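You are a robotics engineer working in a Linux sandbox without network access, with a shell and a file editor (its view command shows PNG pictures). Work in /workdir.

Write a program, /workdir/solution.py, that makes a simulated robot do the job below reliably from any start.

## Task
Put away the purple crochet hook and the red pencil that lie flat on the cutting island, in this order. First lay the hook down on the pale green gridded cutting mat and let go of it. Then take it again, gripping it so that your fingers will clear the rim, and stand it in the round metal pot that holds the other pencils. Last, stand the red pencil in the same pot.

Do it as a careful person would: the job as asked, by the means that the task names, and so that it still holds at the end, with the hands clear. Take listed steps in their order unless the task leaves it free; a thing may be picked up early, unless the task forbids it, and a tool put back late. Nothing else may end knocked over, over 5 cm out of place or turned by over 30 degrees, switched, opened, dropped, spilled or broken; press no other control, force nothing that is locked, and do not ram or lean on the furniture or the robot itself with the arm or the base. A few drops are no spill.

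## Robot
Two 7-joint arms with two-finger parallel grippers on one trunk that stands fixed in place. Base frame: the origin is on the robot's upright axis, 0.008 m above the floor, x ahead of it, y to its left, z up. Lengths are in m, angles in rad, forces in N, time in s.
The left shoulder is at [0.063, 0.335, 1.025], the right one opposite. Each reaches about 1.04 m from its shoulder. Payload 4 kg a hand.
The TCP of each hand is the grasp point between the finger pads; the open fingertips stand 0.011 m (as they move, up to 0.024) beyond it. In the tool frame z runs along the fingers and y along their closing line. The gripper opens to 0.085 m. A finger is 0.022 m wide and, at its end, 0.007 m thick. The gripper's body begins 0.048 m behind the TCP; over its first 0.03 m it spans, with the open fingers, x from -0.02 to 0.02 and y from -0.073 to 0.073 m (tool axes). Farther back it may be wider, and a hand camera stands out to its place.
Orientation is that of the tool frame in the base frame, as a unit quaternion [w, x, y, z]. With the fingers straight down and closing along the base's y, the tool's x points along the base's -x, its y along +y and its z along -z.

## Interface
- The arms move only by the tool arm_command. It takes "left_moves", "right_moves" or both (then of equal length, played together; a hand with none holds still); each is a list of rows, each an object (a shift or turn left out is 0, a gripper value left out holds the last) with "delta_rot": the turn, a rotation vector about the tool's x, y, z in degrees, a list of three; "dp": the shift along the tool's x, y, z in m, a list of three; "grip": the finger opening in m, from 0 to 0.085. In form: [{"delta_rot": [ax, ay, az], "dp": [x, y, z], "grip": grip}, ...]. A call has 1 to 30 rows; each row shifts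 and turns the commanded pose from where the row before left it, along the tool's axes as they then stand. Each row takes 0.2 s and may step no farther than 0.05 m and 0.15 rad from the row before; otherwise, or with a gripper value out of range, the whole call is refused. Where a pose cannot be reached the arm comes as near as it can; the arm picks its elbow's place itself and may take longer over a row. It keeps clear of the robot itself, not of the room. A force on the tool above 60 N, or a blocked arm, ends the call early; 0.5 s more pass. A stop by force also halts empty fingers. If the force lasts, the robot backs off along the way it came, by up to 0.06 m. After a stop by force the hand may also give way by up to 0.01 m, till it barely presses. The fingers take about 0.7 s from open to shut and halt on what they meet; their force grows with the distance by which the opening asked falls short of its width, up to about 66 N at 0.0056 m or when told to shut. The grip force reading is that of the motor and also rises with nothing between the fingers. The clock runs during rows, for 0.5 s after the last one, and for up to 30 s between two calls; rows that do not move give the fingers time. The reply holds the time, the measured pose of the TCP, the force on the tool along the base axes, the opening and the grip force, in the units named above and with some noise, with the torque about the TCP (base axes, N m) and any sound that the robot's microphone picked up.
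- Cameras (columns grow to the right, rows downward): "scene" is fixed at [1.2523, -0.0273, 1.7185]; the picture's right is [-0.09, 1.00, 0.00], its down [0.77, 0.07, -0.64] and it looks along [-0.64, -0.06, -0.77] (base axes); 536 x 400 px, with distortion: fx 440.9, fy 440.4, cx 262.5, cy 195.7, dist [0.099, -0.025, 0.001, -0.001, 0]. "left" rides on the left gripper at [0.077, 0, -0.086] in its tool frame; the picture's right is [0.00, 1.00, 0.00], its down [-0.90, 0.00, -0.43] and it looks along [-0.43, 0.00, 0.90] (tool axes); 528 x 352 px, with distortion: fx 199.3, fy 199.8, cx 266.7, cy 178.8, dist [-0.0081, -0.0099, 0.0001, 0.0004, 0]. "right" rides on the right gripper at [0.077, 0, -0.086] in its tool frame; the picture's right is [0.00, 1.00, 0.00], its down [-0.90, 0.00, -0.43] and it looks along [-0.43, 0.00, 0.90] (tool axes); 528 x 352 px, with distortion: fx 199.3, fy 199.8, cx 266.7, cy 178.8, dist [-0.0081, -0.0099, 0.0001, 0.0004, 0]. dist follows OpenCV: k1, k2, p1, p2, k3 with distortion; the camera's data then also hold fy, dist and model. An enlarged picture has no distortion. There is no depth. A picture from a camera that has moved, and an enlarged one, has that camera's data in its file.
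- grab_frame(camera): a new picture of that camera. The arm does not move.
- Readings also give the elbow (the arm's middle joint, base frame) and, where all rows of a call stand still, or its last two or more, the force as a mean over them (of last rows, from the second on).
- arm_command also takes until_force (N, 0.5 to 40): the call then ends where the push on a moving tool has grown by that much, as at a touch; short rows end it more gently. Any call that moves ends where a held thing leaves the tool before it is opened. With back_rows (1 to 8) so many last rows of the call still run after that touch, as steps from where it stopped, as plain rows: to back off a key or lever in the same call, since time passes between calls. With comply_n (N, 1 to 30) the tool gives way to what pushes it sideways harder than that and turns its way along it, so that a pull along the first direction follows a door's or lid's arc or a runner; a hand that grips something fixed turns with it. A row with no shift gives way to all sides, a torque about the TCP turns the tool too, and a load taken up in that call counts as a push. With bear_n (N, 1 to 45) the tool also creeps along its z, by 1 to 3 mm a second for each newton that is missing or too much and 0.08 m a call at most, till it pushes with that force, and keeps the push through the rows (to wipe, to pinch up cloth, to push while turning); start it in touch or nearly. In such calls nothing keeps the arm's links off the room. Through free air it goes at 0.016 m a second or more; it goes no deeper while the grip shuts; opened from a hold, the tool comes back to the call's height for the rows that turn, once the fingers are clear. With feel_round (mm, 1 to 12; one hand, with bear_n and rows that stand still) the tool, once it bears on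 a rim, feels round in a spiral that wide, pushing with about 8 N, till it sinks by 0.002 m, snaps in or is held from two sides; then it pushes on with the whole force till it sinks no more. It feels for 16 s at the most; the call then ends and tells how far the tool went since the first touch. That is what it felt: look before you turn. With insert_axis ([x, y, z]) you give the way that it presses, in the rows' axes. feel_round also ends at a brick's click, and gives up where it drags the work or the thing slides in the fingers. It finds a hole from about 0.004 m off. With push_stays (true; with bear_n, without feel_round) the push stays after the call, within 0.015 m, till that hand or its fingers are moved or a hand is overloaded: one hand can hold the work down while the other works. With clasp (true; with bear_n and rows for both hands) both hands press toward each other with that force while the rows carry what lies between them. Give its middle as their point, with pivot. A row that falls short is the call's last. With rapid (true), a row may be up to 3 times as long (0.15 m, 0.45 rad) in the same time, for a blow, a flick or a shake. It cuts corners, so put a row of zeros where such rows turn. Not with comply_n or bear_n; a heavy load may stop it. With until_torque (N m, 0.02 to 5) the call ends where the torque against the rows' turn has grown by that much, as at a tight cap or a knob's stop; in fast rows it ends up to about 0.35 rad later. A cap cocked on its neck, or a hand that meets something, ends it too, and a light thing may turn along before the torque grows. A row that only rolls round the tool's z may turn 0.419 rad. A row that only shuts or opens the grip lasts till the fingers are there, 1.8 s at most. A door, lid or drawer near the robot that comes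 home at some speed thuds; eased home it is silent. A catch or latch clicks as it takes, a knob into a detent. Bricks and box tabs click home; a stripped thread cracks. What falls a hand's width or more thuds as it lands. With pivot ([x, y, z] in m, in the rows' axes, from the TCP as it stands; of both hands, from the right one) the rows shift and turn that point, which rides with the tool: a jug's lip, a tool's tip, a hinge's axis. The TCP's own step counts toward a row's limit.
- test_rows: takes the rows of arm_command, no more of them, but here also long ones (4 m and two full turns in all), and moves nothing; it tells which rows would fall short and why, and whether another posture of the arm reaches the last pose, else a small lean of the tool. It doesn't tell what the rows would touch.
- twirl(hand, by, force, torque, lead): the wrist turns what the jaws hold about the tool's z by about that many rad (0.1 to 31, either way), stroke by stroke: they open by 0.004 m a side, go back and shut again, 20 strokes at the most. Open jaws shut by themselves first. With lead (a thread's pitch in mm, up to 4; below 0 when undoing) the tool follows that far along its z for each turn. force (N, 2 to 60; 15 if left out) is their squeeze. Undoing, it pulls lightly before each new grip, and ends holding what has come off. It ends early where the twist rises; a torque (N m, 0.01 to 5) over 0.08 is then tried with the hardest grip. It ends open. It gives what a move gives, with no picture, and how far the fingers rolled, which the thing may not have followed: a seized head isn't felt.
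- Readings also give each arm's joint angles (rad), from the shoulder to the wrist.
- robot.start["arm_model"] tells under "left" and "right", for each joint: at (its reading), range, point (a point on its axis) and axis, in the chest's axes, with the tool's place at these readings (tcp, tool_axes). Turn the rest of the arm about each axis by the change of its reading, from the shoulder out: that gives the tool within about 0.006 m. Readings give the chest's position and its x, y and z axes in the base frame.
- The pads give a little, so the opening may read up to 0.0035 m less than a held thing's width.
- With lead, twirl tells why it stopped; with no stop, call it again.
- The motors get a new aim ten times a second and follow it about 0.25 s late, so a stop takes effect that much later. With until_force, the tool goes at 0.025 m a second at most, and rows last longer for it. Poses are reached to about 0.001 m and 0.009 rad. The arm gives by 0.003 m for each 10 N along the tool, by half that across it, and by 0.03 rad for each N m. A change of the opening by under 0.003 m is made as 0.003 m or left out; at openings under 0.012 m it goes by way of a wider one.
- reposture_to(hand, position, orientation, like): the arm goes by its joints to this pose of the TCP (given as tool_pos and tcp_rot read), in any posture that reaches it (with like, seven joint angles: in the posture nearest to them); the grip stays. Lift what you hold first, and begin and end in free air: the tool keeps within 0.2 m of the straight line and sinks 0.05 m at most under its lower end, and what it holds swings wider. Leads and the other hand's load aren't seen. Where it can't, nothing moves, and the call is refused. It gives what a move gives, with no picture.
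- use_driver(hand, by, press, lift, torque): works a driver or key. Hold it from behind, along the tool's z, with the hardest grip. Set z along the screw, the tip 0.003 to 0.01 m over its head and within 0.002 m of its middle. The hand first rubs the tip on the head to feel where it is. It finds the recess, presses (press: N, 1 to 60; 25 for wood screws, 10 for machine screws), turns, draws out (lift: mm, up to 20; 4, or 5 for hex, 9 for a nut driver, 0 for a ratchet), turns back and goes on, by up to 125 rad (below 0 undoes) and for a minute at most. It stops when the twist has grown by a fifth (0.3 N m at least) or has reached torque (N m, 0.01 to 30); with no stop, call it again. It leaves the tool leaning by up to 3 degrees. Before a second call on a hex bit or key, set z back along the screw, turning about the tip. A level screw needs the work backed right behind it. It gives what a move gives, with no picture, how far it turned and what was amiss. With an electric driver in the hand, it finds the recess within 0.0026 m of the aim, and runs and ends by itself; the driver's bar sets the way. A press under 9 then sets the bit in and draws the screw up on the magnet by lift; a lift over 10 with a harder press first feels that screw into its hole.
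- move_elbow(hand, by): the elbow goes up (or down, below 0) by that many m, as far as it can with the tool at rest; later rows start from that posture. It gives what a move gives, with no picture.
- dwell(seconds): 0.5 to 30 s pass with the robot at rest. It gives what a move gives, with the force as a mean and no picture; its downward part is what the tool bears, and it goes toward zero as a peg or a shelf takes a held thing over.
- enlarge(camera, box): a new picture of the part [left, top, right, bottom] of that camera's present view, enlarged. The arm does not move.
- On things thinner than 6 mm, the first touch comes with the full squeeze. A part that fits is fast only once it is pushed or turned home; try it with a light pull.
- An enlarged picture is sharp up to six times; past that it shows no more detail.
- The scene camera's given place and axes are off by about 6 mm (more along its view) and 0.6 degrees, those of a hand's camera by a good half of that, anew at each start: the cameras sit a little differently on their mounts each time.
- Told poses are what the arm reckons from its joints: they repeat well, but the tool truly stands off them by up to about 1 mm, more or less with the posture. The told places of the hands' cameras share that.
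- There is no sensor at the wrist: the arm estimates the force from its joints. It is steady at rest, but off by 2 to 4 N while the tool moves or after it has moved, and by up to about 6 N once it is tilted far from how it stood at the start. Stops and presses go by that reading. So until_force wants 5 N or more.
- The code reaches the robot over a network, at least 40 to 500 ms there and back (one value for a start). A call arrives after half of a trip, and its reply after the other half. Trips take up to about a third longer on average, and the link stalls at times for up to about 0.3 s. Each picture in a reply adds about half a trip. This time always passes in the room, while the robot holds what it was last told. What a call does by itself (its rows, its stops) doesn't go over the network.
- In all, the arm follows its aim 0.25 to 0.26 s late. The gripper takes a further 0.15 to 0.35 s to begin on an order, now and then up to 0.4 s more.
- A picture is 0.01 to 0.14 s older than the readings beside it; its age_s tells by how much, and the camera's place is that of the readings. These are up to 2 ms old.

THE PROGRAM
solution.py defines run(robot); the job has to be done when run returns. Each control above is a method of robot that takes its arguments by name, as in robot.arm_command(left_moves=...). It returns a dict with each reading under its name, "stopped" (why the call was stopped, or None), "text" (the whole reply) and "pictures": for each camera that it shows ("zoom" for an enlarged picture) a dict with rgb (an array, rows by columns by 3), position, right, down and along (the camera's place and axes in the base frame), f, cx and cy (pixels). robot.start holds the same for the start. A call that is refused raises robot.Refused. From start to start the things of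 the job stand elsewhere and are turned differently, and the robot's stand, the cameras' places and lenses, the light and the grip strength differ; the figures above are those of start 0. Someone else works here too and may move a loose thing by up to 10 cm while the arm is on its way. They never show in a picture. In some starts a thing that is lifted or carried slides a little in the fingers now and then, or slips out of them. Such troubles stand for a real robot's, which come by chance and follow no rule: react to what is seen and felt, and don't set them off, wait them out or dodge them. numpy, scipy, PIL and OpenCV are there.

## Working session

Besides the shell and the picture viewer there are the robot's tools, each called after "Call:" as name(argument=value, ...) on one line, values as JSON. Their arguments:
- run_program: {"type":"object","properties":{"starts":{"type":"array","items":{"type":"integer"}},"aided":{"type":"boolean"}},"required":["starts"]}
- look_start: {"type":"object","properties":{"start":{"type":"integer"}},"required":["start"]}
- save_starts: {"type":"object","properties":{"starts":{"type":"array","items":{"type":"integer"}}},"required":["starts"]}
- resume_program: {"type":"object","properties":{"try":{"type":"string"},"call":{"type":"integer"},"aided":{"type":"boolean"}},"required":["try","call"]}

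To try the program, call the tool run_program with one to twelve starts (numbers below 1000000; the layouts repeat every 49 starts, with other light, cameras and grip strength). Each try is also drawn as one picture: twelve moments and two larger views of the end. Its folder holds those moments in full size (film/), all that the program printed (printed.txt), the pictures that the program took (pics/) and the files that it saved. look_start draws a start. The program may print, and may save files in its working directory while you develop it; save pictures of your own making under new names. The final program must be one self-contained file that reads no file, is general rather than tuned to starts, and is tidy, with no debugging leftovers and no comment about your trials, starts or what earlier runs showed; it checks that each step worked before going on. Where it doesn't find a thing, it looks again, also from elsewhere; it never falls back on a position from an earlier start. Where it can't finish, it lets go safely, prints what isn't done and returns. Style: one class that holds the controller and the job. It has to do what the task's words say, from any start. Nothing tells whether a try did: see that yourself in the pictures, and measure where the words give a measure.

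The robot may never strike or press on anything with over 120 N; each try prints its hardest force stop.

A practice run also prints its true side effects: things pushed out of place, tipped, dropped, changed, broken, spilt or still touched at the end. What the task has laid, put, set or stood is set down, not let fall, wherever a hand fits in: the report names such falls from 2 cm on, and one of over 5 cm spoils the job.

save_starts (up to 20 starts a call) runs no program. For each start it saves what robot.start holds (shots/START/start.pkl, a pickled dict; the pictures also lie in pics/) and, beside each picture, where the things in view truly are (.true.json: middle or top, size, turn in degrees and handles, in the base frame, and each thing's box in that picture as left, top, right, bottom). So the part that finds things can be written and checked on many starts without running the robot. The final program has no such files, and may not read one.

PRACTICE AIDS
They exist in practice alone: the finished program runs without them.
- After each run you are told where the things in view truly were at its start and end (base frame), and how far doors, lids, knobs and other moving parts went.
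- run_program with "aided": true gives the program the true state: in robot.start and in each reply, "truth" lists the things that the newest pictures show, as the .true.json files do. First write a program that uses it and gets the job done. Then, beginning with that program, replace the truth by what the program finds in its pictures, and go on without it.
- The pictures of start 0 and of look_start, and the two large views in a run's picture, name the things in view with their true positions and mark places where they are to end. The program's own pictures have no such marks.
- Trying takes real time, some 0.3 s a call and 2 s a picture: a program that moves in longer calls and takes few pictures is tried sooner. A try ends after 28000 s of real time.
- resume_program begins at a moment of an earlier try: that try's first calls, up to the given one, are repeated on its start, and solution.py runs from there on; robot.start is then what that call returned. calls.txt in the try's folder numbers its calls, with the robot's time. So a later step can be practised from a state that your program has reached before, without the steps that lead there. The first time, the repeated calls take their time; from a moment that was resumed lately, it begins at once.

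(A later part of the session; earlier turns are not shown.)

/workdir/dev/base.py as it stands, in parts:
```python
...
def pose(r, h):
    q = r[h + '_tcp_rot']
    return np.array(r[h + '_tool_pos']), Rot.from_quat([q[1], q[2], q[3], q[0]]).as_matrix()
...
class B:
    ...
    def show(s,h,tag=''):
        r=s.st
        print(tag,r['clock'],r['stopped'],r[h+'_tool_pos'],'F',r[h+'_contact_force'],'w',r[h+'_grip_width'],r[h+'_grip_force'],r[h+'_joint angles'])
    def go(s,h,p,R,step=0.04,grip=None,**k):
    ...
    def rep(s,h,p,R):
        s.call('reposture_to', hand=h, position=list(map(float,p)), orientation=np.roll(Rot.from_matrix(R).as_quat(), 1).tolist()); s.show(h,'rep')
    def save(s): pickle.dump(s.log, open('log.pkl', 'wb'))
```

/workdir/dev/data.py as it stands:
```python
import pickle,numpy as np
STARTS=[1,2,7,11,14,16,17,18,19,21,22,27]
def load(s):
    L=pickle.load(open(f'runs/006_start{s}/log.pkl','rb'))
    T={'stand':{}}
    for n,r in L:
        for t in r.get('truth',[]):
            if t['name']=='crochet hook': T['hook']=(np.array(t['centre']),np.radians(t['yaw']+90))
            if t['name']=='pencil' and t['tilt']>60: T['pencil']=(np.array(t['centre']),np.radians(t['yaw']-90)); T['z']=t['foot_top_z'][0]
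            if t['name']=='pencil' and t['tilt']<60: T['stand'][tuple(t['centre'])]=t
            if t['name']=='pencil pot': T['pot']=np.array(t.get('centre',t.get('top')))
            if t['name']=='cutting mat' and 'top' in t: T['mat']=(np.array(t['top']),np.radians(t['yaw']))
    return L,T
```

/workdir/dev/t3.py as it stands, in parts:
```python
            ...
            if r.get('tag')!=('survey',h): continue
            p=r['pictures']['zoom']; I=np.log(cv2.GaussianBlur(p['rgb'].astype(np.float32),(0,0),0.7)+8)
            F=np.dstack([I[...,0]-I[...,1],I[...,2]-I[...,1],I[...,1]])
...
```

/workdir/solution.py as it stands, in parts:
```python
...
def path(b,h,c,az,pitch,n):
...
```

```bash
cd /workdir; mkdir -p src; cat > src/a_head.py <<'E'
"""Put away a crochet hook and a red pencil.

The hand cameras survey the island. The hook is laid on the bare cutting mat,
taken again by the end of its handle with the hand leaning far over, swung
upright and set down in the pencil pot; the pencil follows the same way. A rod
that lies so that its end can't be taken is first laid down another way round.
"""
from collections import namedtuple
from itertools import product

import cv2
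import numpy as np
from scipy import ndimage
from scipy.spatial.transform import Rotation

# A rod's length, the length of its coloured body from the butt on, its width and its height.
Rod = namedtuple("Rod", "length body width height")
# A grasp: the hand, its distance from the butt, the turn of the camera's side from the
# rod's way (0 or pi), and the lean of the hand along and across the rod.
Grasp = namedtuple("Grasp", "hand reach turn pitch roll")
# A picture in log colour, the pixels that the own gripper doesn't hide, and the camera matrix.
View = namedtuple("View", "image valid matrix")

RODS = {"hook": Rod(0.146, 0.090, 0.012, 0.011), "pencil": Rod(0.160, 0.145, 0.009, 0.008)}
POT_RADIUS, POT_HEIGHT, POT_FLOOR, PENCIL_TOPS = 0.052, 0.120, 0.004, 0.195
MAT_THICKNESS = 0.003

HANDS = {"left": 1, "right": -1}
UP = np.array([0.0, 0.0, 1.0])
CAMERA = np.array([0.077, 0.0, -0.086])
UPPER_ARM, FOREARM, WRIST = 0.421, 0.314, 0.309
FINGERTIP, HALF_FINGER, WIDE_OPEN = 0.024, 0.011, 0.085
EYE_HEIGHT = 1.34

# The map of the work area in front of the robot.
MAP_CORNER, MAP_SHAPE, CELL = np.array([0.2, -0.7]), (260, 350), 0.004


class Trouble(Exception):
    """A step did not work out."""


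def way(heading):
    """The level unit vectors of headings."""
    return np.stack([np.cos(heading), np.sin(heading), np.zeros_like(heading, float)], -1)


def bearing(vector):
    return np.arctan2(vector[..., 1], vector[..., 0])


def wrap(angle):
    return (angle + np.pi) % (2 * np.pi) - np.pi


def norm(vector):
    return np.linalg.norm(vector, axis=-1)


def dot(a, b):
    return np.sum(a * b, -1)


def excess(value, start, scale):
    """A cost that sets in where value passes start and is 1 one scale farther on."""
    return np.maximum((value - start) / scale, 0) ** 2


def tool_axes(heading, pitch, roll=0.0):
    """Tool axes, as columns. The camera's side faces heading, the fingers swing that way by
    pitch from straight down, and the hand leans to its left by roll."""
    heading, pitch, roll = np.broadcast_arrays(heading, pitch, roll)
    ahead = way(heading)
    top = np.cos(roll)[..., None] * UP + np.sin(roll)[..., None] * way(heading + np.pi / 2)
    sin, cos = np.sin(pitch)[..., None], np.cos(pitch)[..., None]
    x, z = cos * ahead + sin * top, sin * ahead - cos * top
    return np.stack([x, np.cross(z, x), z], -1)


def tool_angles(axes):
    """Heading, pitch and roll of tool axes."""
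    heading = bearing(axes[:, 1]) + np.pi / 2
    pitch = np.arctan2(axes[:, 2] @ way(heading), axes[:, 0] @ way(heading))
    return np.array([heading, pitch, np.arcsin(axes[2, 1])])


def project(matrix, points):
    seen = points @ matrix[:, :3].T + matrix[:, 3]
    return seen[..., :2] / np.maximum(seen[..., 2:], 1e-6)


def sample(image, pixels):
    """The values of an image at a two-dimensional array of pixels; zero outside it."""
    pixels = np.clip(pixels, -9, 9999).astype(np.float32)
    return cv2.remap(image, pixels[..., 0], pixels[..., 1], cv2.INTER_LINEAR)


def disc(radius):
    return cv2.getStructuringElement(cv2.MORPH_ELLIPSE, (2 * radius + 1, 2 * radius + 1))


def hand_spheres(opening):
    """Spheres (x, y, z, radius) in the tool frame that fill out the gripper and the wrist."""
    back = np.sqrt(0.0572 ** 2 - (opening / 2 - 0.005) ** 2) - 0.0572
    pad, spheres = opening / 2, []
    joint, knuckle = np.array([pad + 0.026, back - 0.028]), np.array([0.054 + 0.1 * opening, 1.5 * back - 0.064])
    for side, face in product((-1, 1), (-1, 1)):
        spheres += [(face * 0.007, side * (pad + 0.0035), back + 0.020, 0.0045),
                    (face * 0.005, side * (pad + 0.007), back + 0.010, 0.0075),
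                    (face * 0.005, side * (pad + 0.007), back - 0.003, 0.0075),
                    (face * 0.006, side * joint[0], joint[1], 0.008)]
        spheres += [(face * 0.012, side * ((pad + 0.009) * (1 - t) + 0.013 * t),
                     (back - 0.019) * (1 - t) - 0.077 * t, 0.008) for t in (0, 0.3, 0.6)]
    for side in (-1, 1):
        spheres += [(0, side * y, z, 0.013) for y, z in ((joint + knuckle) / 2, knuckle, (0.04, -0.08))]
        spheres += [(0, side * 0.014, -0.088, 0.028), (0.06, side * 0.024, -0.16, 0.026)]
    spheres += [(0, 0, -0.11, 0.039), (0, 0, -0.135, 0.04), (-0.038, 0, -0.112, 0.019),
                (0.084, 0, -0.10, 0.024), (0.055, 0, -0.112, 0.014), (0, 0, -WRIST, 0.058)]
    spheres += [(0, 0, z, 0.046) for z in (-0.165, -0.2, -0.235, -0.27)]
    return np.array(spheres)


E
cat > src/c_see.py <<'E'
    # ------------------------------------------------------------------ pictures

    def snap(self, camera, box):
        """An enlarged picture, with the pose and the opening of the hand that took it."""
        picture = self.robot.enlarge(camera=camera, box=[int(v) for v in box])["pictures"]["zoom"]
        return picture, ((*self.pose(camera), self.opening(camera)) if camera in HANDS else None)

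    def view(self, camera, picture, stance):
        """The View of a picture, with the camera's place corrected and the gripper masked out."""
        image = np.log(picture["rgb"].astype(np.float32) + 8)
        eye = np.array(picture["position"], float)
        if stance:
            eye += stance[1] @ self.mount[camera]
        lens = np.array([[picture["f"], 0, picture["cx"]], [0, picture["f"], picture["cy"]], [0, 0, 1]])
        turn = lens @ np.array([picture["right"], picture["down"], picture["along"]])
        matrix = np.c_[turn, -turn @ eye]
        valid = np.ones(image.shape[:2], np.float32)
        if stance:
            tcp, axes, opening = stance
            spheres = hand_spheres(opening)
            spheres = spheres[spheres[:, 2] > -0.09]
            centres = tcp + spheres[:, :3] @ axes.T
            rays = (centres - eye) / norm(centres - eye)[:, None]
            across = np.cross(rays, axes[:, 1])
            across /= norm(across)[:, None]
            arc = np.linspace(0, 2 * np.pi, 16, endpoint=False)[:, None, None]
            ring = (np.cos(arc) * across + np.sin(arc) * np.cross(rays, across)) * (spheres[:, 3:] + 0.0025)
            for outline in project(matrix, centres + ring).transpose(1, 0, 2):
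                cv2.fillPoly(valid, [np.clip(outline, -9999, 9999).astype(np.int32)], 0)
        return View(image, valid, matrix)

    def look_at(self, camera, points):
        """A View of just as much of the camera's field as shows the points."""
        lens = self.robot.start["pictures"][camera]
        eye, turn = np.array(lens["position"]), np.array([lens["right"], lens["down"], lens["along"]])
        if camera in HANDS:
            tcp, axes = self.pose(camera)
            eye, turn = tcp + axes @ CAMERA, turn @ self.pose(camera, self.robot.start)[1] @ axes.T
        pixels = project(np.c_[turn, -turn @ eye], points) * lens["f"] + [lens["cx"], lens["cy"]]
        size = np.array(lens["rgb"].shape[1::-1])
        low = np.clip(pixels.min(0), 0, size - 60)
        high = np.clip(pixels.max(0), low + 60, size)
        return self.view(camera, *self.snap(camera, [*low, *high]))

    @staticmethod
    def block(centre, half, bottom, top):
        """The corners of an upright square block."""
        return np.array([[centre[0] + x, centre[1] + y, z]
                         for x, y, z in product((-half, half), (-half, half), (bottom, top))])

    @staticmethod
    def level_grid(corner, shape, step, height):
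        rows, columns = np.indices(shape)
        return np.dstack([corner[0] + rows * step, corner[1] + columns * step, np.full(shape, height)])

    @staticmethod
    def read(view, points):
        """The log colours that a view shows at a grid of points, and which of them it shows."""
        pixels = project(view.matrix, points)
        return sample(view.image, pixels), sample(view.valid, pixels) > 0.99

    @staticmethod
    def tint(image):
        """Red over green and blue over green."""
        return image[..., ::2] - image[..., 1:2]

    def calibrate(self, hand, shots):
        """Find how a camera sits on its mount from the edges of the open finger pads."""
        tcp, axes, opening = shots[0][1]
        matrix = self.view(hand, *shots[0]).matrix
        inner, outer, tip = opening / 2, opening / 2 + 0.0066, 0.011
        edges = np.array([[(0.011, inner, tip), (0.011, outer, tip)], [(0.011, inner, tip), (-0.011, inner, tip)],
                          [(-0.011, inner, tip), (-0.011, inner, -0.02)], [(0.011, inner, tip), (0.011, inner, -0.02)],
                          [(0.011, outer, tip), (0.011, outer, -0.02)]])
        edges = np.concatenate([edges, edges * [1, -1, 1]])
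        steps = np.linspace(0.15, 0.85, 8)[:, None]
        points = (edges[:, :1] * (1 - steps) + edges[:, 1:] * steps).reshape(-1, 3)
        run = np.diff(project(matrix, tcp + edges @ axes.T), axis=1)[:, 0]
        normals = np.repeat(run[:, ::-1] * [1, -1] / norm(run)[:, None], len(steps), 0)
        greys = [np.log(picture["rgb"].mean(2).astype(np.float32) + 8) for picture, _ in shots]
        shift = np.zeros(3)
        for span, blur in ((0.008, 1.5), (0.0012, 0.8)):
            tried = shift + np.array(list(product(np.linspace(-span, span, 21), repeat=3)))
            pixels = project(matrix, tcp + (points - tried[:, None]) @ axes.T)
            score = 0
            for grey in greys:
                slope = np.dstack(np.gradient(cv2.GaussianBlur(grey, (0, 0), blur))[::-1])
                score = score + np.sqrt(np.abs(dot(sample(slope, pixels), normals))).mean(1)
            shift = tried[np.argmax(score)]
        self.mount[hand] = self.mount[hand] + shift

    # ------------------------------------------------------------------ finding things

    @staticmethod
    def stereo(views, heights, window):
        """Points on the edges and textures that the views agree on, by sweeping a level plane."""
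        details = [cv2.GaussianBlur(v.image, (0, 0), window / 9) - cv2.GaussianBlur(v.image, (0, 0), window / 2)
                   for v in views]
        size, cloud = views[0].valid.shape[::-1], []

        def plane(view, height):
            return np.c_[view.matrix[:, :2], view.matrix[:, 2] * height + view.matrix[:, 3]]

        def mismatch(difference):
            return cv2.blur(cv2.transform(np.abs(difference), np.ones((1, 3))), (window, window))

        for index, view in enumerate(views):
            contrast = mismatch(details[index])
            costs = np.empty((len(heights), *contrast.shape), np.float32)
            for level, height in enumerate(heights):
                first, second = np.full((2, *contrast.shape), 9, np.float32)
                for other in set(range(len(views))) - {index}:
                    warp = plane(views[other], height) @ np.linalg.inv(plane(view, height))
                    seen, valid = (cv2.warpPerspective(a, warp, size, flags=cv2.INTER_LINEAR | cv2.WARP_INVERSE_MAP)
                                   for a in (details[other], views[other].valid))
                    cost = mismatch(seen - details[index]) + 9 * (1 - valid)
                    first, second = np.minimum(first, cost), np.minimum(second, np.maximum(first, cost))
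                costs[level] = (first + second) / 2
            best = np.clip(costs.argmin(0), 1, len(heights) - 2)
            below, least, above = (np.take_along_axis(costs, best[None] + k, 0)[0] for k in (-1, 0, 1))
            costs[np.abs(heights[:, None, None] - heights[best]) < 0.013] = 9
            sure = (least < 0.55 * contrast) & (least < 0.65 * costs.min(0)) & (least <= np.minimum(below, above))
            sure &= cv2.erode(view.valid, disc(window // 2)) > 0
            sure = cv2.morphologyEx(sure.astype(np.uint8), cv2.MORPH_OPEN, np.ones((3, 3))) > 0
            part = (below - above) / np.maximum(2 * (np.maximum(below, above) - least), 1e-6)
            level = (heights[best] + np.clip(part, -0.5, 0.5) * (heights[1] - heights[0]))[sure]
            rows, columns = np.nonzero(sure)
            back = np.linalg.inv(view.matrix[:, :3])
            eye, rays = -back @ view.matrix[:, 3], np.c_[columns, rows, np.ones(len(rows))] @ back.T
            cloud.append(eye + rays * ((level - eye[2]) / rays[:, 2])[:, None])
        return cloud
E
cat > dev/off.py <<'E'
import sys,time; sys.path.insert(0,'dev')
from data import *
import cv2
np.set_printoptions(precision=4,suppress=True,linewidth=200)
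E
cat > dev/t4.py <<'E'
from off import *
from base import pose
src=open('src/a_head.py').read()+'class Job:\n'+open('src/c_see.py').read()
exec(src)
ims=[];M=[]
for s in STARTS:
    L,T=load(s); j=Job(); j.mount={h:np.zeros(3) for h in HANDS}; out={}
    for h in HANDS:
        shots=[(r['pictures']['zoom'],(*pose(r['state'],h),r['state'][h+'_grip_width'])) for n,r in L if r.get('tag')==('survey',h)]
        t0=time.time(); j.calibrate(h,shots); t1=time.time()
        V=[j.view(h,*x) for x in shots]
        C=j.stereo(V,np.arange(0.88,1.13,0.004),7); t2=time.time()
        P=np.vstack(C); hist,e=np.histogram(P[:,2],np.arange(0.88,1.13,0.002)); k=e[hist.argmax()]+0.001; zt=np.median(P[abs(P[:,2]-k)<0.004,2])
        print(s,h,j.mount[h]*1000,'z err %.1f'%((zt-T['mat'][0][2])*1000),len(P),'%.1f %.1f'%(t1-t0,t2-t1)); M.append(j.mount[h])
        out[h]=C
    pickle.dump((out,j.mount),open(f'dev/cloud{s}.pkl','wb'))
    P=np.vstack(out['left']+out['right']); P=P[np.argsort(P[:,2])]
    ij=((P[:,:2]-MAP_CORNER)/CELL).round().astype(int); ok=(ij>=0).all(1)&(ij<MAP_SHAPE).all(1)
    H=np.zeros(MAP_SHAPE); H[tuple(ij[ok].T)]=P[ok,2]-T['z']+0.012
    im=cv2.applyColorMap(np.clip(H/0.12*255,0,255).astype(np.uint8),cv2.COLORMAP_TURBO); im[H==0]=0
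    ims.append(cv2.resize(im[::-1,::-1],None,fx=1.5,fy=1.5,interpolation=0).copy()); cv2.putText(ims[-1],str(s),(3,20),0,0.7,(255,255,255),2)
print(np.mean(M,0)*1000,np.std(M,0)*1000)
cv2.imwrite('view/a.png',np.vstack([np.hstack(ims[i:i+3]) for i in range(0,12,3)]))
E
python3 dev/t4.py
```

```text
1 left [ 1.6  -0.24  1.2 ] z err 2.2 62085 0.4 5.5
1 right [0.   1.72 1.12] z err -1.0 100142 0.3 5.7
2 left [ 0.36  2.64 -0.72] z err -0.2 123368 0.3 5.4
2 right [ 0.88 -2.52 -4.28] z err 0.4 208377 0.3 5.6
7 left [ 1.16 -3.44  1.56] z err 0.5 72653 0.3 6.5
7 right [ 2.4  -0.56 -1.12] z err 4.6 67324 0.3 6.0
11 left [ 0.56 -0.56  2.  ] z err -3.4 70113 0.3 6.9
11 right [ 4.92  2.16 -5.84] z err 0.3 142648 0.3 6.5
14 left [-0.36  0.24 -3.36] z err -1.5 117049 0.3 6.7
14 right [1.4  2.28 4.48] z err -1.9 186519 0.3 6.4
16 left [ 0.48 -1.84  1.44] z err 0.3 94233 0.3 6.1
16 right [ 0.48 -1.96 -0.6 ] z err -4.5 110649 0.3 5.7
17 left [ 0.56 -3.2  -2.8 ] z err -0.5 60081 0.3 5.6
17 right [ 1.48 -1.24  3.6 ] z err 20.8 69220 0.3 5.1
18 left [1.   2.28 0.52] z err 27.2 72454 0.3 5.2
18 right [ 0.72 -0.44 -4.6 ] z err -3.6 166512 0.3 5.0
19 left [-1.72  0.8   1.96] z err -4.9 90966 0.3 4.8
19 right [-3.56  3.76  0.4 ] z err 1.0 119029 0.3 4.9
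21 left [-1.24  1.16  4.  ] z err -0.9 127951 0.2 4.3
21 right [ 2.4  -1.36  1.68] z err 3.4 66495 0.3 4.5
22 left [ 1.   -0.92 -4.28] z err 1.3 69028 0.3 5.1
22 right [ 0.   -1.48  6.84] z err -2.2 83536 0.3 4.9
27 left [-5.72 -0.8   4.4 ] z err -0.7 143827 0.3 5.0
27 right [1.16 2.52 8.6 ] z err -1.2 76847 0.3 5.3
[ 0.415  -0.0417  0.675 ] [1.995 1.948 3.592]
```

View /workdir/view/a.png

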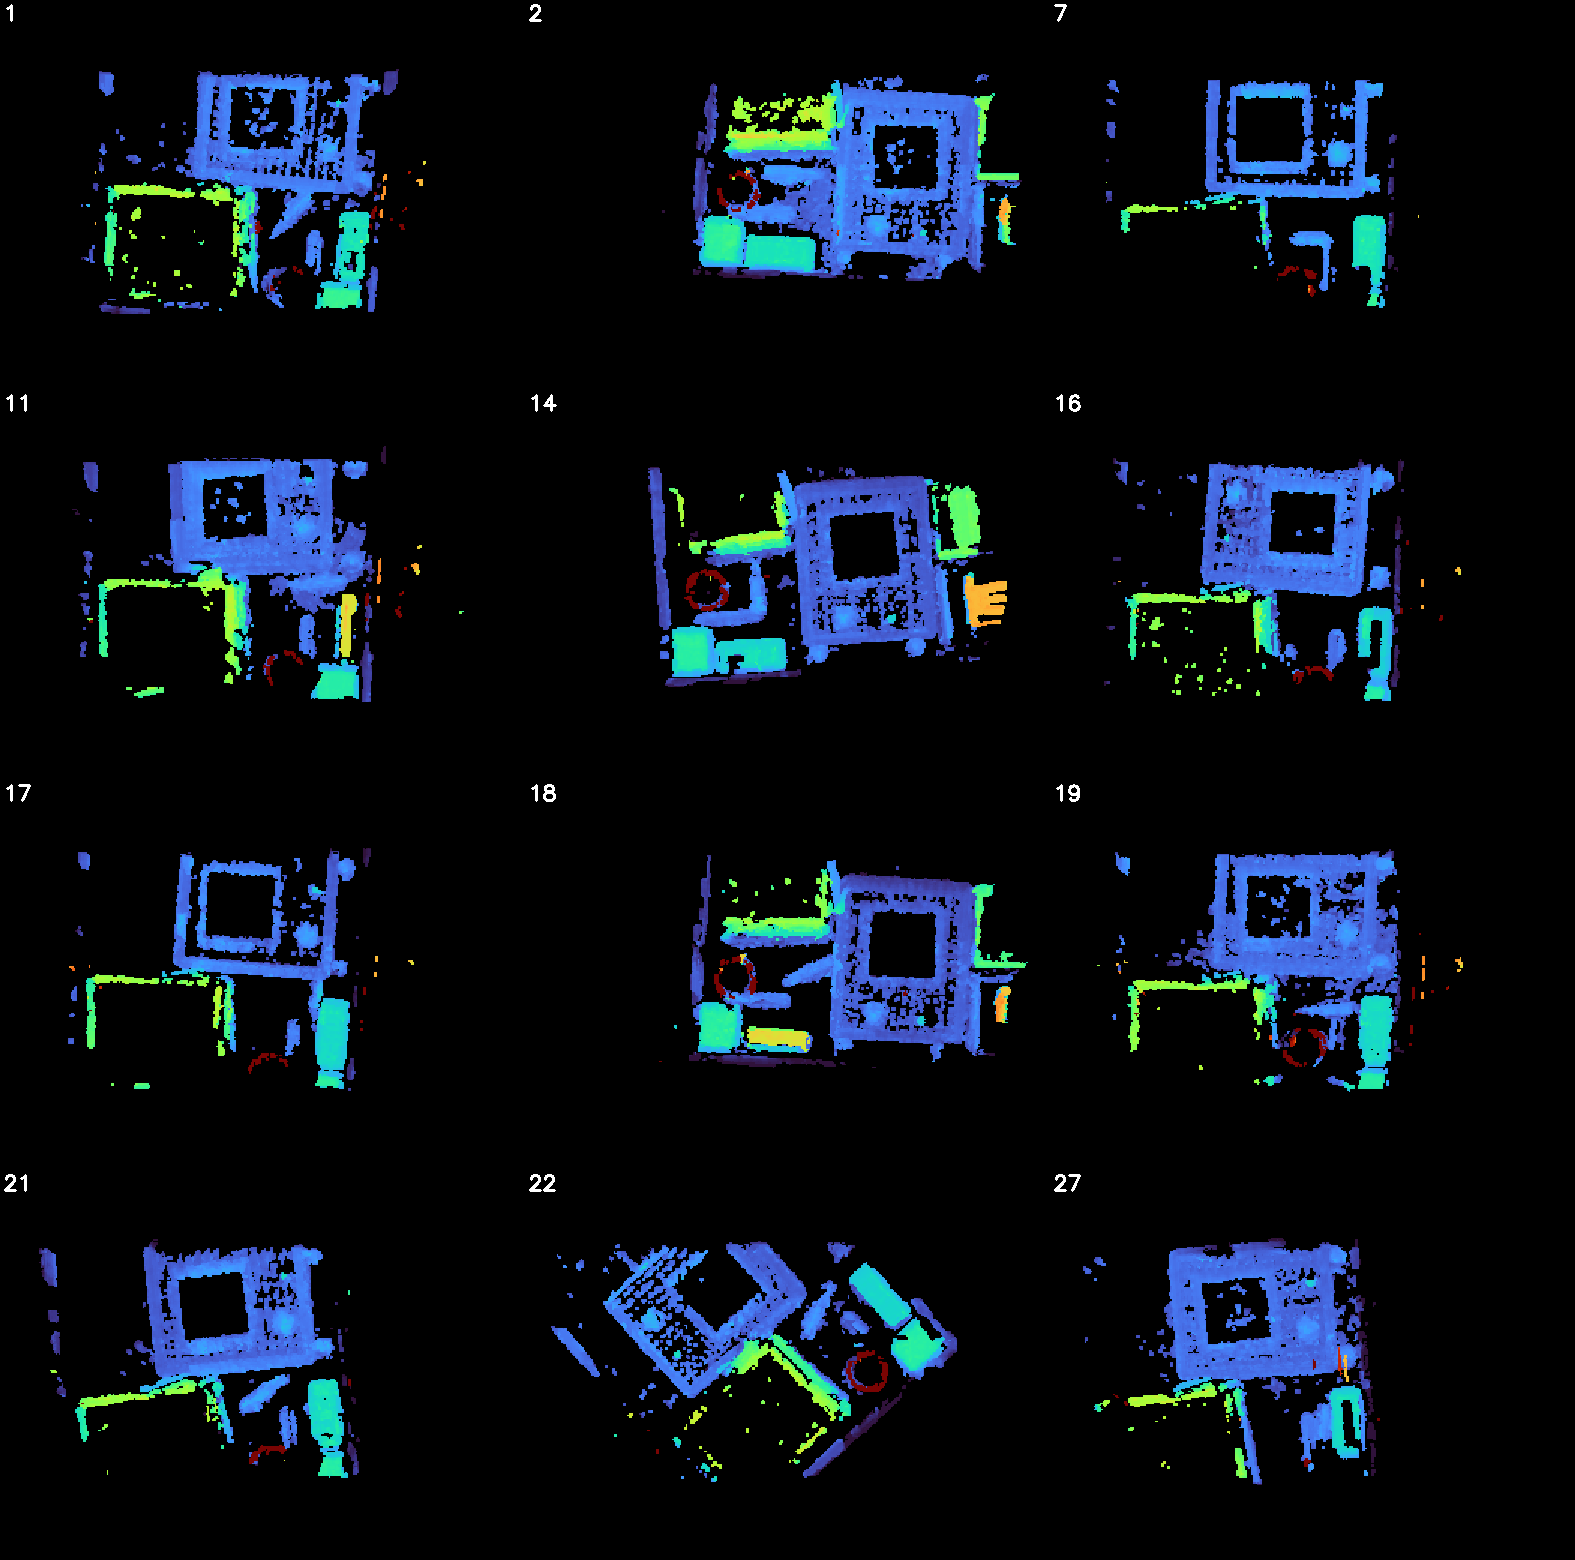

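```bash
cd /workdir; python3 - <<'E'
s=open('src/c_see.py').read()
a=s.index("    @staticmethod\n    def stereo")
s=s[:a]+'''    @staticmethod
    def stereo(views, heights, shrink):
        """Points on the edges that the views agree on, found by sweeping a level plane."""
        def small(image):
            return cv2.resize(image, None, fx=1 / shrink, fy=1 / shrink, interpolation=cv2.INTER_AREA)

        def plane(matrix, height):
            return np.c_[matrix[:, :2], matrix[:, 2] * height + matrix[:, 3]]

        def mismatch(difference):
            return cv2.blur(cv2.transform(np.abs(difference), np.ones((1, 3))), (7, 7))

        scale = np.array([[1, 0, (1 - shrink) / 2], [0, 1, (1 - shrink) / 2], [0, 0, shrink]]) / shrink
        views = [View(small(v.image), small(v.valid), scale @ v.matrix) for v in views]
        smooth = [cv2.GaussianBlur(v.image, (0, 0), 0.9) for v in views]
        details = [image - cv2.GaussianBlur(image, (0, 0), 3.5) for image in smooth]
        size, cloud = views[0].valid.shape[::-1], []
        for index, view in enumerate(views):
            costs = np.empty((len(heights), *view.valid.shape), np.float32)
            for level, height in enumerate(heights):
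                first, second = np.full((2, *view.valid.shape), 9, np.float32)
                for other in set(range(len(views))) - {index}:
                    warp = plane(views[other].matrix, height) @ np.linalg.inv(plane(view.matrix, height))
                    seen, valid = (cv2.warpPerspective(a, warp, size, flags=cv2.INTER_LINEAR | cv2.WARP_INVERSE_MAP)
                                   for a in (details[other], views[other].valid))
                    cost = mismatch(seen - details[index]) + 9 * (1 - valid)
                    first, second = np.minimum(first, cost), np.minimum(second, np.maximum(first, cost))
                costs[level] = (first + second) / 2
            best = np.clip(costs.argmin(0), 1, len(heights) - 2)
            below, least, above = (np.take_along_axis(costs, best[None] + k, 0)[0] for k in (-1, 0, 1))
            costs[np.abs(heights[:, None, None] - heights[best]) < 0.007 + 0.006 * shrink] = 9
            sure = (least < 0.6 * mismatch(details[index])) & (least < 0.7 * costs.min(0))
            sure &= (least <= np.minimum(below, above)) & (cv2.erode(view.valid, disc(3)) > 0.99)
            sure = cv2.morphologyEx(sure.astype(np.uint8), cv2.MORPH_OPEN, np.ones((3, 3))) > 0
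            edge = np.hypot(*np.gradient(smooth[index], axis=(0, 1))).sum(2)
            sure &= edge > 0.75 * cv2.dilate(edge, disc(6))
            part = (below - above) / np.maximum(2 * (np.maximum(below, above) - least), 1e-6)
            level = (heights[best] + np.clip(part, -0.5, 0.5) * (heights[1] - heights[0]))[sure]
            rows, columns = np.nonzero(sure)
            back = np.linalg.inv(view.matrix[:, :3])
            eye, rays = -back @ view.matrix[:, 3], np.c_[columns, rows, np.ones(len(rows))] @ back.T
            cloud.append(eye + rays * ((level - eye[2]) / rays[:, 2])[:, None])
        return cloud

    @staticmethod
    def agreed(clouds, within):
        """The points of several clouds that another cloud has too."""
        kept = []
        for index, cloud in enumerate(clouds):
            others = cKDTree(np.vstack(clouds[:index] + clouds[index + 1:]))
            kept.append(cloud[others.query(cloud, distance_upper_bound=within)[0] < within])
        return np.vstack(kept)

    @staticmethod
    def cells(points):
        """The map cells of points."""
        index = np.rint((points[..., :2] - MAP_CORNER) / CELL).astype(int)
        return np.clip(index[..., 0], 0, MAP_SHAPE[0] - 1), np.clip(index[..., 1], 0, MAP_SHAPE[1] - 1)

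    def map_heights(self, views):
        """Set the height of the top and the relief of what lies on it, from each hand's views."""
        levels, self.relief, flat = [], np.zeros(MAP_SHAPE), np.zeros(MAP_SHAPE, bool)
        heights = np.arange(EYE_HEIGHT - 0.47, EYE_HEIGHT - 0.2, 0.004)
        for series in views.values():
            cloud = self.agreed(self.stereo(series, heights, 1) + self.stereo(series, heights[::2], 2), 0.005)
            cloud = cloud[np.unique(np.rint(cloud / 0.012), axis=0, return_index=True)[1]], cloud
            counts = [np.sum(np.abs(cloud[0][:, 2] - height) < 0.005) for height in heights]
            level = np.median(cloud[0][np.abs(cloud[0][:, 2] - heights[np.argmax(counts)]) < 0.007, 2])
            above = cloud[1][:, 2] - level + MAT_THICKNESS
            np.maximum.at(self.relief, self.cells(cloud[1]), np.where(above > 0.016, above, 0))
            flat[self.cells(cloud[1][np.abs(above - MAT_THICKNESS) < 0.008])] = True
            levels.append(level - MAT_THICKNESS)
        self.top = np.mean(levels)
        return flat

    def map_surfaces(self, views, flat):
        """Set which map cells are the mat, which of them are bare, and which are free of edges."""
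        grid = self.level_grid(MAP_CORNER, MAP_SHAPE, CELL, self.top + MAT_THICKNESS)
        layers, slopes = [], []
        for series in views.values():
            stack = []
            for view in series:
                image, valid = self.read(view._replace(image=cv2.GaussianBlur(view.image, (0, 0), 1.2)), grid)
                stack.append(np.where(valid[..., None], image, np.nan))
                slopes.append(np.hypot(*np.gradient(stack[-1], axis=(0, 1))).max(2))
            if layers:
                stack = stack - middle((middle(stack) - middle(layers)).reshape(-1, 3))
            layers += list(stack)
        mosaic = middle(layers)
        self.plain = middle(slopes) < 0.07
        tint, light = self.tint(mosaic), mosaic[..., 1]
        bright = light > np.nanpercentile(light[flat], 90) - 0.4
        labels, count = ndimage.label(ndimage.binary_opening(bright, disc(3)))
        inner = ndimage.binary_erosion(labels > 0, disc(3))
        marks = ndimage.sum(flat & inner, labels, np.arange(1, count + 1))
        if not count or marks.max() < 30:
            raise Trouble("the cutting mat was not found")
        self.mat = ndimage.binary_fill_holes(labels == 1 + np.argmax(marks))
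        depth = ndimage.distance_transform_edt(self.mat) * CELL
        colour = middle(mosaic[(depth > 0.01) & (depth < 0.04)])
        off = tint - self.tint(colour)
        bluer = np.clip(np.nanpercentile(off[depth > 0.01, 1], 90) / 2, 0.04, 0.1)
        bare = self.mat & (np.abs(off[..., 0]) < 0.1) & (off[..., 1] < bluer) & (light > colour[1] - 0.3)
        self.bare = ndimage.median_filter(bare, 3) & (self.relief == 0)

    def rim_scores(self, views, corner, shape, step):
        """For each place of a grid, how much of a ring like the pot's rim the views show round it."""
        reach = int(POT_RADIUS / step) + 4
        rows, columns = np.mgrid[-reach:reach + 1, -reach:reach + 1] * step
        ring = np.exp(-((np.hypot(rows, columns) - POT_RADIUS + 0.001) / 0.002) ** 2)
        ring /= ring.sum()
        twice = 2 * np.arctan2(columns, rows)
        grid = self.level_grid(corner, shape, step, self.top + POT_HEIGHT)
        total, weight = 0, 0.3
        for view in views:
            image, valid = self.read(view, grid)
            valid = ndimage.binary_erosion(valid, iterations=3).astype(float)
            dx, dy = np.gradient(cv2.GaussianBlur(image.mean(2), (0, 0), 0.8) / step)
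            strength = valid / (dx ** 2 + dy ** 2 + 30 ** 2)
            total = total + (cv2.filter2D((dx ** 2 - dy ** 2) * strength, -1, ring * np.cos(twice))
                             + cv2.filter2D(2 * dx * dy * strength, -1, ring * np.sin(twice)))
            weight = weight + cv2.filter2D(valid, -1, ring)
        return total / weight

    def find_pot(self, views, near=None):
        """The middle of the pot's foot, or None."""
        if near is None:
            corner, shape, step = MAP_CORNER, tuple(2 * n for n in MAP_SHAPE), CELL / 2
        else:
            corner, shape, step = near[:2] - 0.18, (360, 360), 0.001
        scores = self.rim_scores(views, corner, shape, step)
        best = np.unravel_index(np.argmax(scores), shape)
        self.debug = scores[best], np.max(np.where(np.hypot(*(np.indices(shape) - np.array(best)[:, None, None])) * step > 0.012, scores, 0))
        return np.r_[corner + np.array(best) * step, self.top] if scores[best] > 0.25 else None

    @staticmethod
    def likeness(name, tint):
        """About 1 for the colour of the rod and 0 for a dull one, given the tint over the ground's."""
        red, blue = tint[..., 0], tint[..., 1]
        if name == "hook":
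            return np.minimum(red / 0.37, blue / 0.52) - 2 * np.maximum(red - blue - 0.1, 0)
        return red + np.minimum(blue + 0.15, 0) - 2 * np.maximum(blue - 0.3, 0)

    def fit_rod(self, name, view, centre, heading, height):
        """Fit a rod to what a view shows near a line. Returns the middle of its coloured body, the
        heading, the share of the body that shows, and a vote for the tip lying ahead; or None."""
        rod, step = RODS[name], 0.0005
        along, across = np.arange(-0.17, 0.17, step), np.arange(-0.018, 0.0181, step)
        inside = np.abs(across) < 0.33 * rod.width
        flanks = [np.abs(across - side * (rod.width / 2 + 0.005)) < 0.002 for side in (-1, 1)]
        centre, span = np.r_[centre[:2], height + rod.height / 2], round(rod.body / step)
        for _ in range(3):
            ahead, left = way(heading), way(heading + np.pi / 2)
            image, valid = self.read(view, centre + along[:, None, None] * ahead + across[:, None] * left)
            near = valid & (np.abs(along) < rod.body * 0.7)[:, None] & (np.abs(across) > rod.width * 0.7)
            if near.sum() < 200:
                return None
            image = cv2.GaussianBlur(image, (0, 0), 1.2)
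            like = self.likeness(name, self.tint(image) - np.median(self.tint(image)[near], 0)) * valid
            known = valid[:, inside].all(1)
            ground = np.minimum(*(like[:, flank].mean(1) for flank in flanks))
            profile = ndimage.gaussian_filter1d(like[:, inside].mean(1) - np.maximum(ground, 0), 2)
            full = np.percentile(profile[np.abs(along) < rod.body / 2], 85)
            if full < 0.35:
                return None
            gain = known * np.clip(profile / full - 0.55, -0.3, 0.3)
            slide = np.argmax(ndimage.uniform_filter1d(gain, span) - 0.02 * np.abs(along))
            body = np.abs(along - along[slide]) < rod.body / 2
            hits = body & (gain > 0)
            if hits.sum() < 40:
                return None
            weight = np.maximum(like[hits] - 0.4 * full, 1e-6) * (np.abs(across) < rod.width)
            slope, offset = np.polyfit(along[hits] - along[slide], weight @ across / weight.sum(1), 1)
            centre, heading = centre + along[slide] * ahead + offset * left, heading + np.arctan(slope)
        beyond = np.abs(along - along[slide]) - rod.body / 2
        if np.mean(gain[(beyond > 0.008) & (beyond < 0.03)] > 0) > 0.3:
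            return None
        if (weight > 0.15 * full).sum(1).mean() * step > rod.width * 1.5:
            return None
        soft = cv2.blur(image, (3, 5))
        ridge = np.minimum(norm(soft[:, 8:-8] - soft[:, :-16]), norm(soft[:, 8:-8] - soft[:, 16:]))
        ridge = ridge[:, np.abs(across[8:-8]) < 0.003]
        tips = [(beyond > 0.004) & (beyond < 0.7 * (rod.length - rod.body)) & (side * (along - along[slide]) > 0)
                & valid[:, np.abs(across) < 0.007].all(1) for side in (-1, 1)]
        marks = [np.median(ridge[tip], 0).max() if tip.sum() > 5 else 0.12 for tip in tips]
        return centre, heading, hits.sum() / span, marks[1] - marks[0]

    def find_rod(self, name, views, near=None):
        """Where the rod lies, as the place of its butt and its heading; or None."""
        rod, fits = RODS[name], []
        corner, shape = (MAP_CORNER, (693, 933)) if near is None else (near[:2] - 0.21, (280, 280))
        grid = self.level_grid(corner, shape, 0.0015, self.top + rod.height / 2)
        for view in views:
            image, valid = self.read(view, grid)
            if not valid.any():
                continue
            tint = self.tint(cv2.GaussianBlur(image, (0, 0), 1))
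            mask = valid & (self.likeness(name, tint - np.median(tint[valid], 0)) > 0.45)
            labels = ndimage.label(mask)[0]
            for label, box in enumerate(ndimage.find_objects(labels), 1):
                points = grid[box][labels[box] == label]
                if not 50 < len(points) < 1500:
                    continue
                spread, axes = np.linalg.eigh(np.cov(points[:, :2].T))
                if spread[1] > 0.008 ** 2 and spread[0] < 0.006 ** 2:
                    centre = points.mean(0)
                    fits.append(self.fit_rod(name, view, centre, bearing(axes[:, 1]), self.ground(centre)))
        fits = [fit for fit in fits if fit and fit[2] > 0.6]
        if not fits:
            return None
        centres, headings, shares, votes = map(np.array, zip(*fits))
        weights = shares ** 12
        alike = (norm(centres[:, None] - centres) < 0.015) & (np.abs(np.sin(headings[:, None] - headings)) < 0.15)
        best = np.argmax(alike @ weights)
        weights, turned = weights * alike[best], np.sign(np.cos(headings - headings[best]))
        ahead = (weights * turned) @ way(headings) * np.sign((weights * turned) @ votes + 1e-9)
        heading = bearing(ahead)
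        self.debug = alike[best].sum(), len(fits), shares[alike[best]].max(), (weights * turned) @ votes / weights.sum()
        return weights @ centres / weights.sum() - way(heading) * rod.body / 2, heading

    def ground(self, point):
        """The height of the surface at a place."""
        return self.top + MAT_THICKNESS * self.mat[self.cells(point)]
'''
open('src/c_see.py','w').write(s)
h=open('src/a_head.py').read()
h=h.replace("from scipy.spatial.transform","from scipy.spatial import cKDTree\nfrom scipy.spatial.transform").replace('''def tool_axes(''','''def middle(values):
    """The median along the first axis of the values that are known."""
    return np.ma.median(np.ma.masked_invalid(values), axis=0).filled(np.nan)


def tool_axes(''',1)
open('src/a_head.py','w').write(h)
E
cat > dev/t5.py <<'E'
from off import *
from base import pose
src=open('src/a_head.py').read()+'class Job:\n'+open('src/c_see.py').read()
exec(src)
ims=[]
import os
for s in STARTS:
    L,T=load(s); j=Job(); j.mount={h:np.zeros(3) for h in HANDS}; V={}
    def sh(tag,h): return [(r['pictures']['zoom'],(*pose(r['state'],h),r['state'][h+'_grip_width'])) for n,r in L if r.get('tag')==(tag,h)]
    for h in HANDS:
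        shots=sh('survey',h); j.calibrate(h,shots); V[h]=[j.view(h,*x) for x in shots]
    t0=time.time()
    if 'fresh' in sys.argv or not os.path.exists(f'dev/h{s}.pkl'):
        flat=j.map_heights(V); pickle.dump((flat,j.top,j.relief),open(f'dev/h{s}.pkl','wb'))
    flat,j.top,j.relief=pickle.load(open(f'dev/h{s}.pkl','rb'))
    t1=time.time(); j.map_surfaces(V,flat); t2=time.time()
    A=V['left']+V['right']; o='%d top %.1f '%(s,(j.top-T['z'])*1000)
    p=j.find_pot(A); o+='pot %s %.2f %.2f '%(None if p is None else ((p-T['pot'])[:2]*1000).round(),*j.debug)
    PV=[j.view(h,*x) for h in HANDS for x in sh('pot',h)]
    p=j.find_pot(PV,T['pot']); o+='%s %.2f %.2f|'%(None if p is None else ((p-T['pot'])[:2]*1000).round(),*j.debug)
    t3=time.time()
    for n in RODS:
        r=j.find_rod(n,A)
        if r is None: o+=n+' NONE'; continue
        c,a=T[n]; e=r[0]+way(r[1])*RODS[n].length/2-c
        o+=' %s al %.1f ac %.1f an %.1f (%d/%d %.2f %.2f)'%(n,1000*e@way(a),1000*e@way(a+np.pi/2),np.degrees(wrap(r[1]-a)),*j.debug)
    print(o,'%.1f %.1f %.1f %.1f'%(t1-t0,t2-t1,t3-t2,time.time()-t3))
    im=np.zeros((*MAP_SHAPE,3),np.uint8); im[j.plain]=(70,70,70); im[j.mat]=(120,60,60); im[j.bare]=(60,130,60)
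    H=j.relief; c=cv2.applyColorMap(np.clip(H/0.12*255,0,255).astype(np.uint8),cv2.COLORMAP_TURBO); im[H>0]=c[H>0]
    ims.append(cv2.resize(im[::-1,::-1][20:,40:-40],None,fx=1.5,fy=1.5,interpolation=0).copy()); cv2.putText(ims[-1],str(s),(3,20),0,0.7,(255,255,255),2)
cv2.imwrite('view/a.png',np.vstack([np.hstack(ims[i:i+4]) for i in range(0,12,4)]))
E
python3 dev/t5.py fresh
```

```text
1 top 0.9 pot [-3.  1.] 0.49 0.29 [-2. -2.] 0.51 0.29| hook al 1.9 ac 0.9 an -0.3 (9/9 0.99 0.40) pencil al 1.0 ac -0.8 an 0.2 (2/3 0.97 0.97) 13.0 0.4 0.8 1.1
2 top -1.0 pot [1. 1.] 0.56 0.30 [-2.  1.] 0.53 0.31| hook al -1.1 ac 0.6 an 0.2 (8/8 0.99 -0.59) pencil al -0.8 ac 0.2 an -0.1 (8/8 1.00 1.02) 12.8 0.4 0.7 1.3
7 top 2.5 pot [-1.  1.] 0.51 0.31 [0. 0.] 0.49 0.28| hook al 2.3 ac -1.2 an 0.4 (8/8 0.99 0.25) pencil al -4.3 ac -1.4 an 0.7 (3/3 0.98 0.89) 13.1 0.4 0.7 1.1
11 top -1.4 pot [0. 2.] 0.57 0.30 [0. 1.] 0.55 0.25| hook al 2.2 ac -1.5 an -0.1 (9/9 0.99 0.45) pencil al -5.7 ac -1.4 an -0.6 (4/4 0.98 1.04) 13.9 0.4 0.7 1.3
14 top -2.4 pot [ 0. -2.] 0.58 0.27 [0. 0.] 0.58 0.26| hook al 1.5 ac 0.1 an -0.5 (9/9 0.99 -0.32) pencil al -2.4 ac -1.6 an -0.2 (9/9 0.99 0.70) 12.4 0.4 0.7 1.3
16 top -2.0 pot [-1. -1.] 0.55 0.28 [ 0. -2.] 0.56 0.27| hook al 2.4 ac -2.8 an -0.6 (2/3 0.99 -0.30) pencil al -2.4 ac 0.7 an -0.3 (2/3 0.97 0.79) 12.3 0.4 0.8 1.1
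17 top 0.9 pot [-3.  3.] 0.55 0.29 [-3.  1.] 0.55 0.27| hook al 3.5 ac -5.0 an 0.3 (10/10 0.99 0.51) pencil al 0.7 ac -4.9 an -0.3 (2/4 0.97 0.79) 13.5 0.4 0.8 1.4
18 top -4.7 pot [2. 3.] 0.58 0.28 [0. 1.] 0.56 0.28| hook al 0.3 ac -1.4 an -0.1 (10/10 0.99 0.26) pencil al -0.3 ac -1.2 an -1.1 (9/9 1.00 0.61) 14.9 0.5 0.8 1.3
19 top -3.2 pot [-2.  3.] 0.54 0.27 [0. 1.] 0.54 0.27| hook al 2.6 ac -0.8 an -0.2 (7/7 0.99 0.40) pencil al -4.1 ac -1.7 an 0.4 (2/2 0.99 1.21) 12.7 0.4 0.8 1.3
21 top 0.2 pot [ 0. -1.] 0.57 0.29 [-1.  0.] 0.56 0.27| hook al -0.9 ac 1.6 an -0.5 (8/8 0.99 -0.33) pencil al -4.1 ac -2.6 an 0.3 (3/4 0.97 0.81) 12.4 0.4 0.8 1.2
22 top -0.6 pot [-3. -1.] 0.58 0.32 [-2. -1.] 0.55 0.31| hook al -1.8 ac 0.0 an -0.0 (8/8 0.99 -0.29) pencil al -20.4 ac -4.4 an -0.9 (1/1 0.71 0.01) 12.8 0.5 0.8 1.3
27 top -1.2 pot [-2.  3.] 0.54 0.33 [0. 1.] 0.55 0.33| hook al 1.8 ac -2.2 an -0.1 (8/8 0.99 0.27) pencil al -1.7 ac -2.1 an -0.2 (4/7 0.98 0.70) 12.7 0.4 0.7 1.3
```

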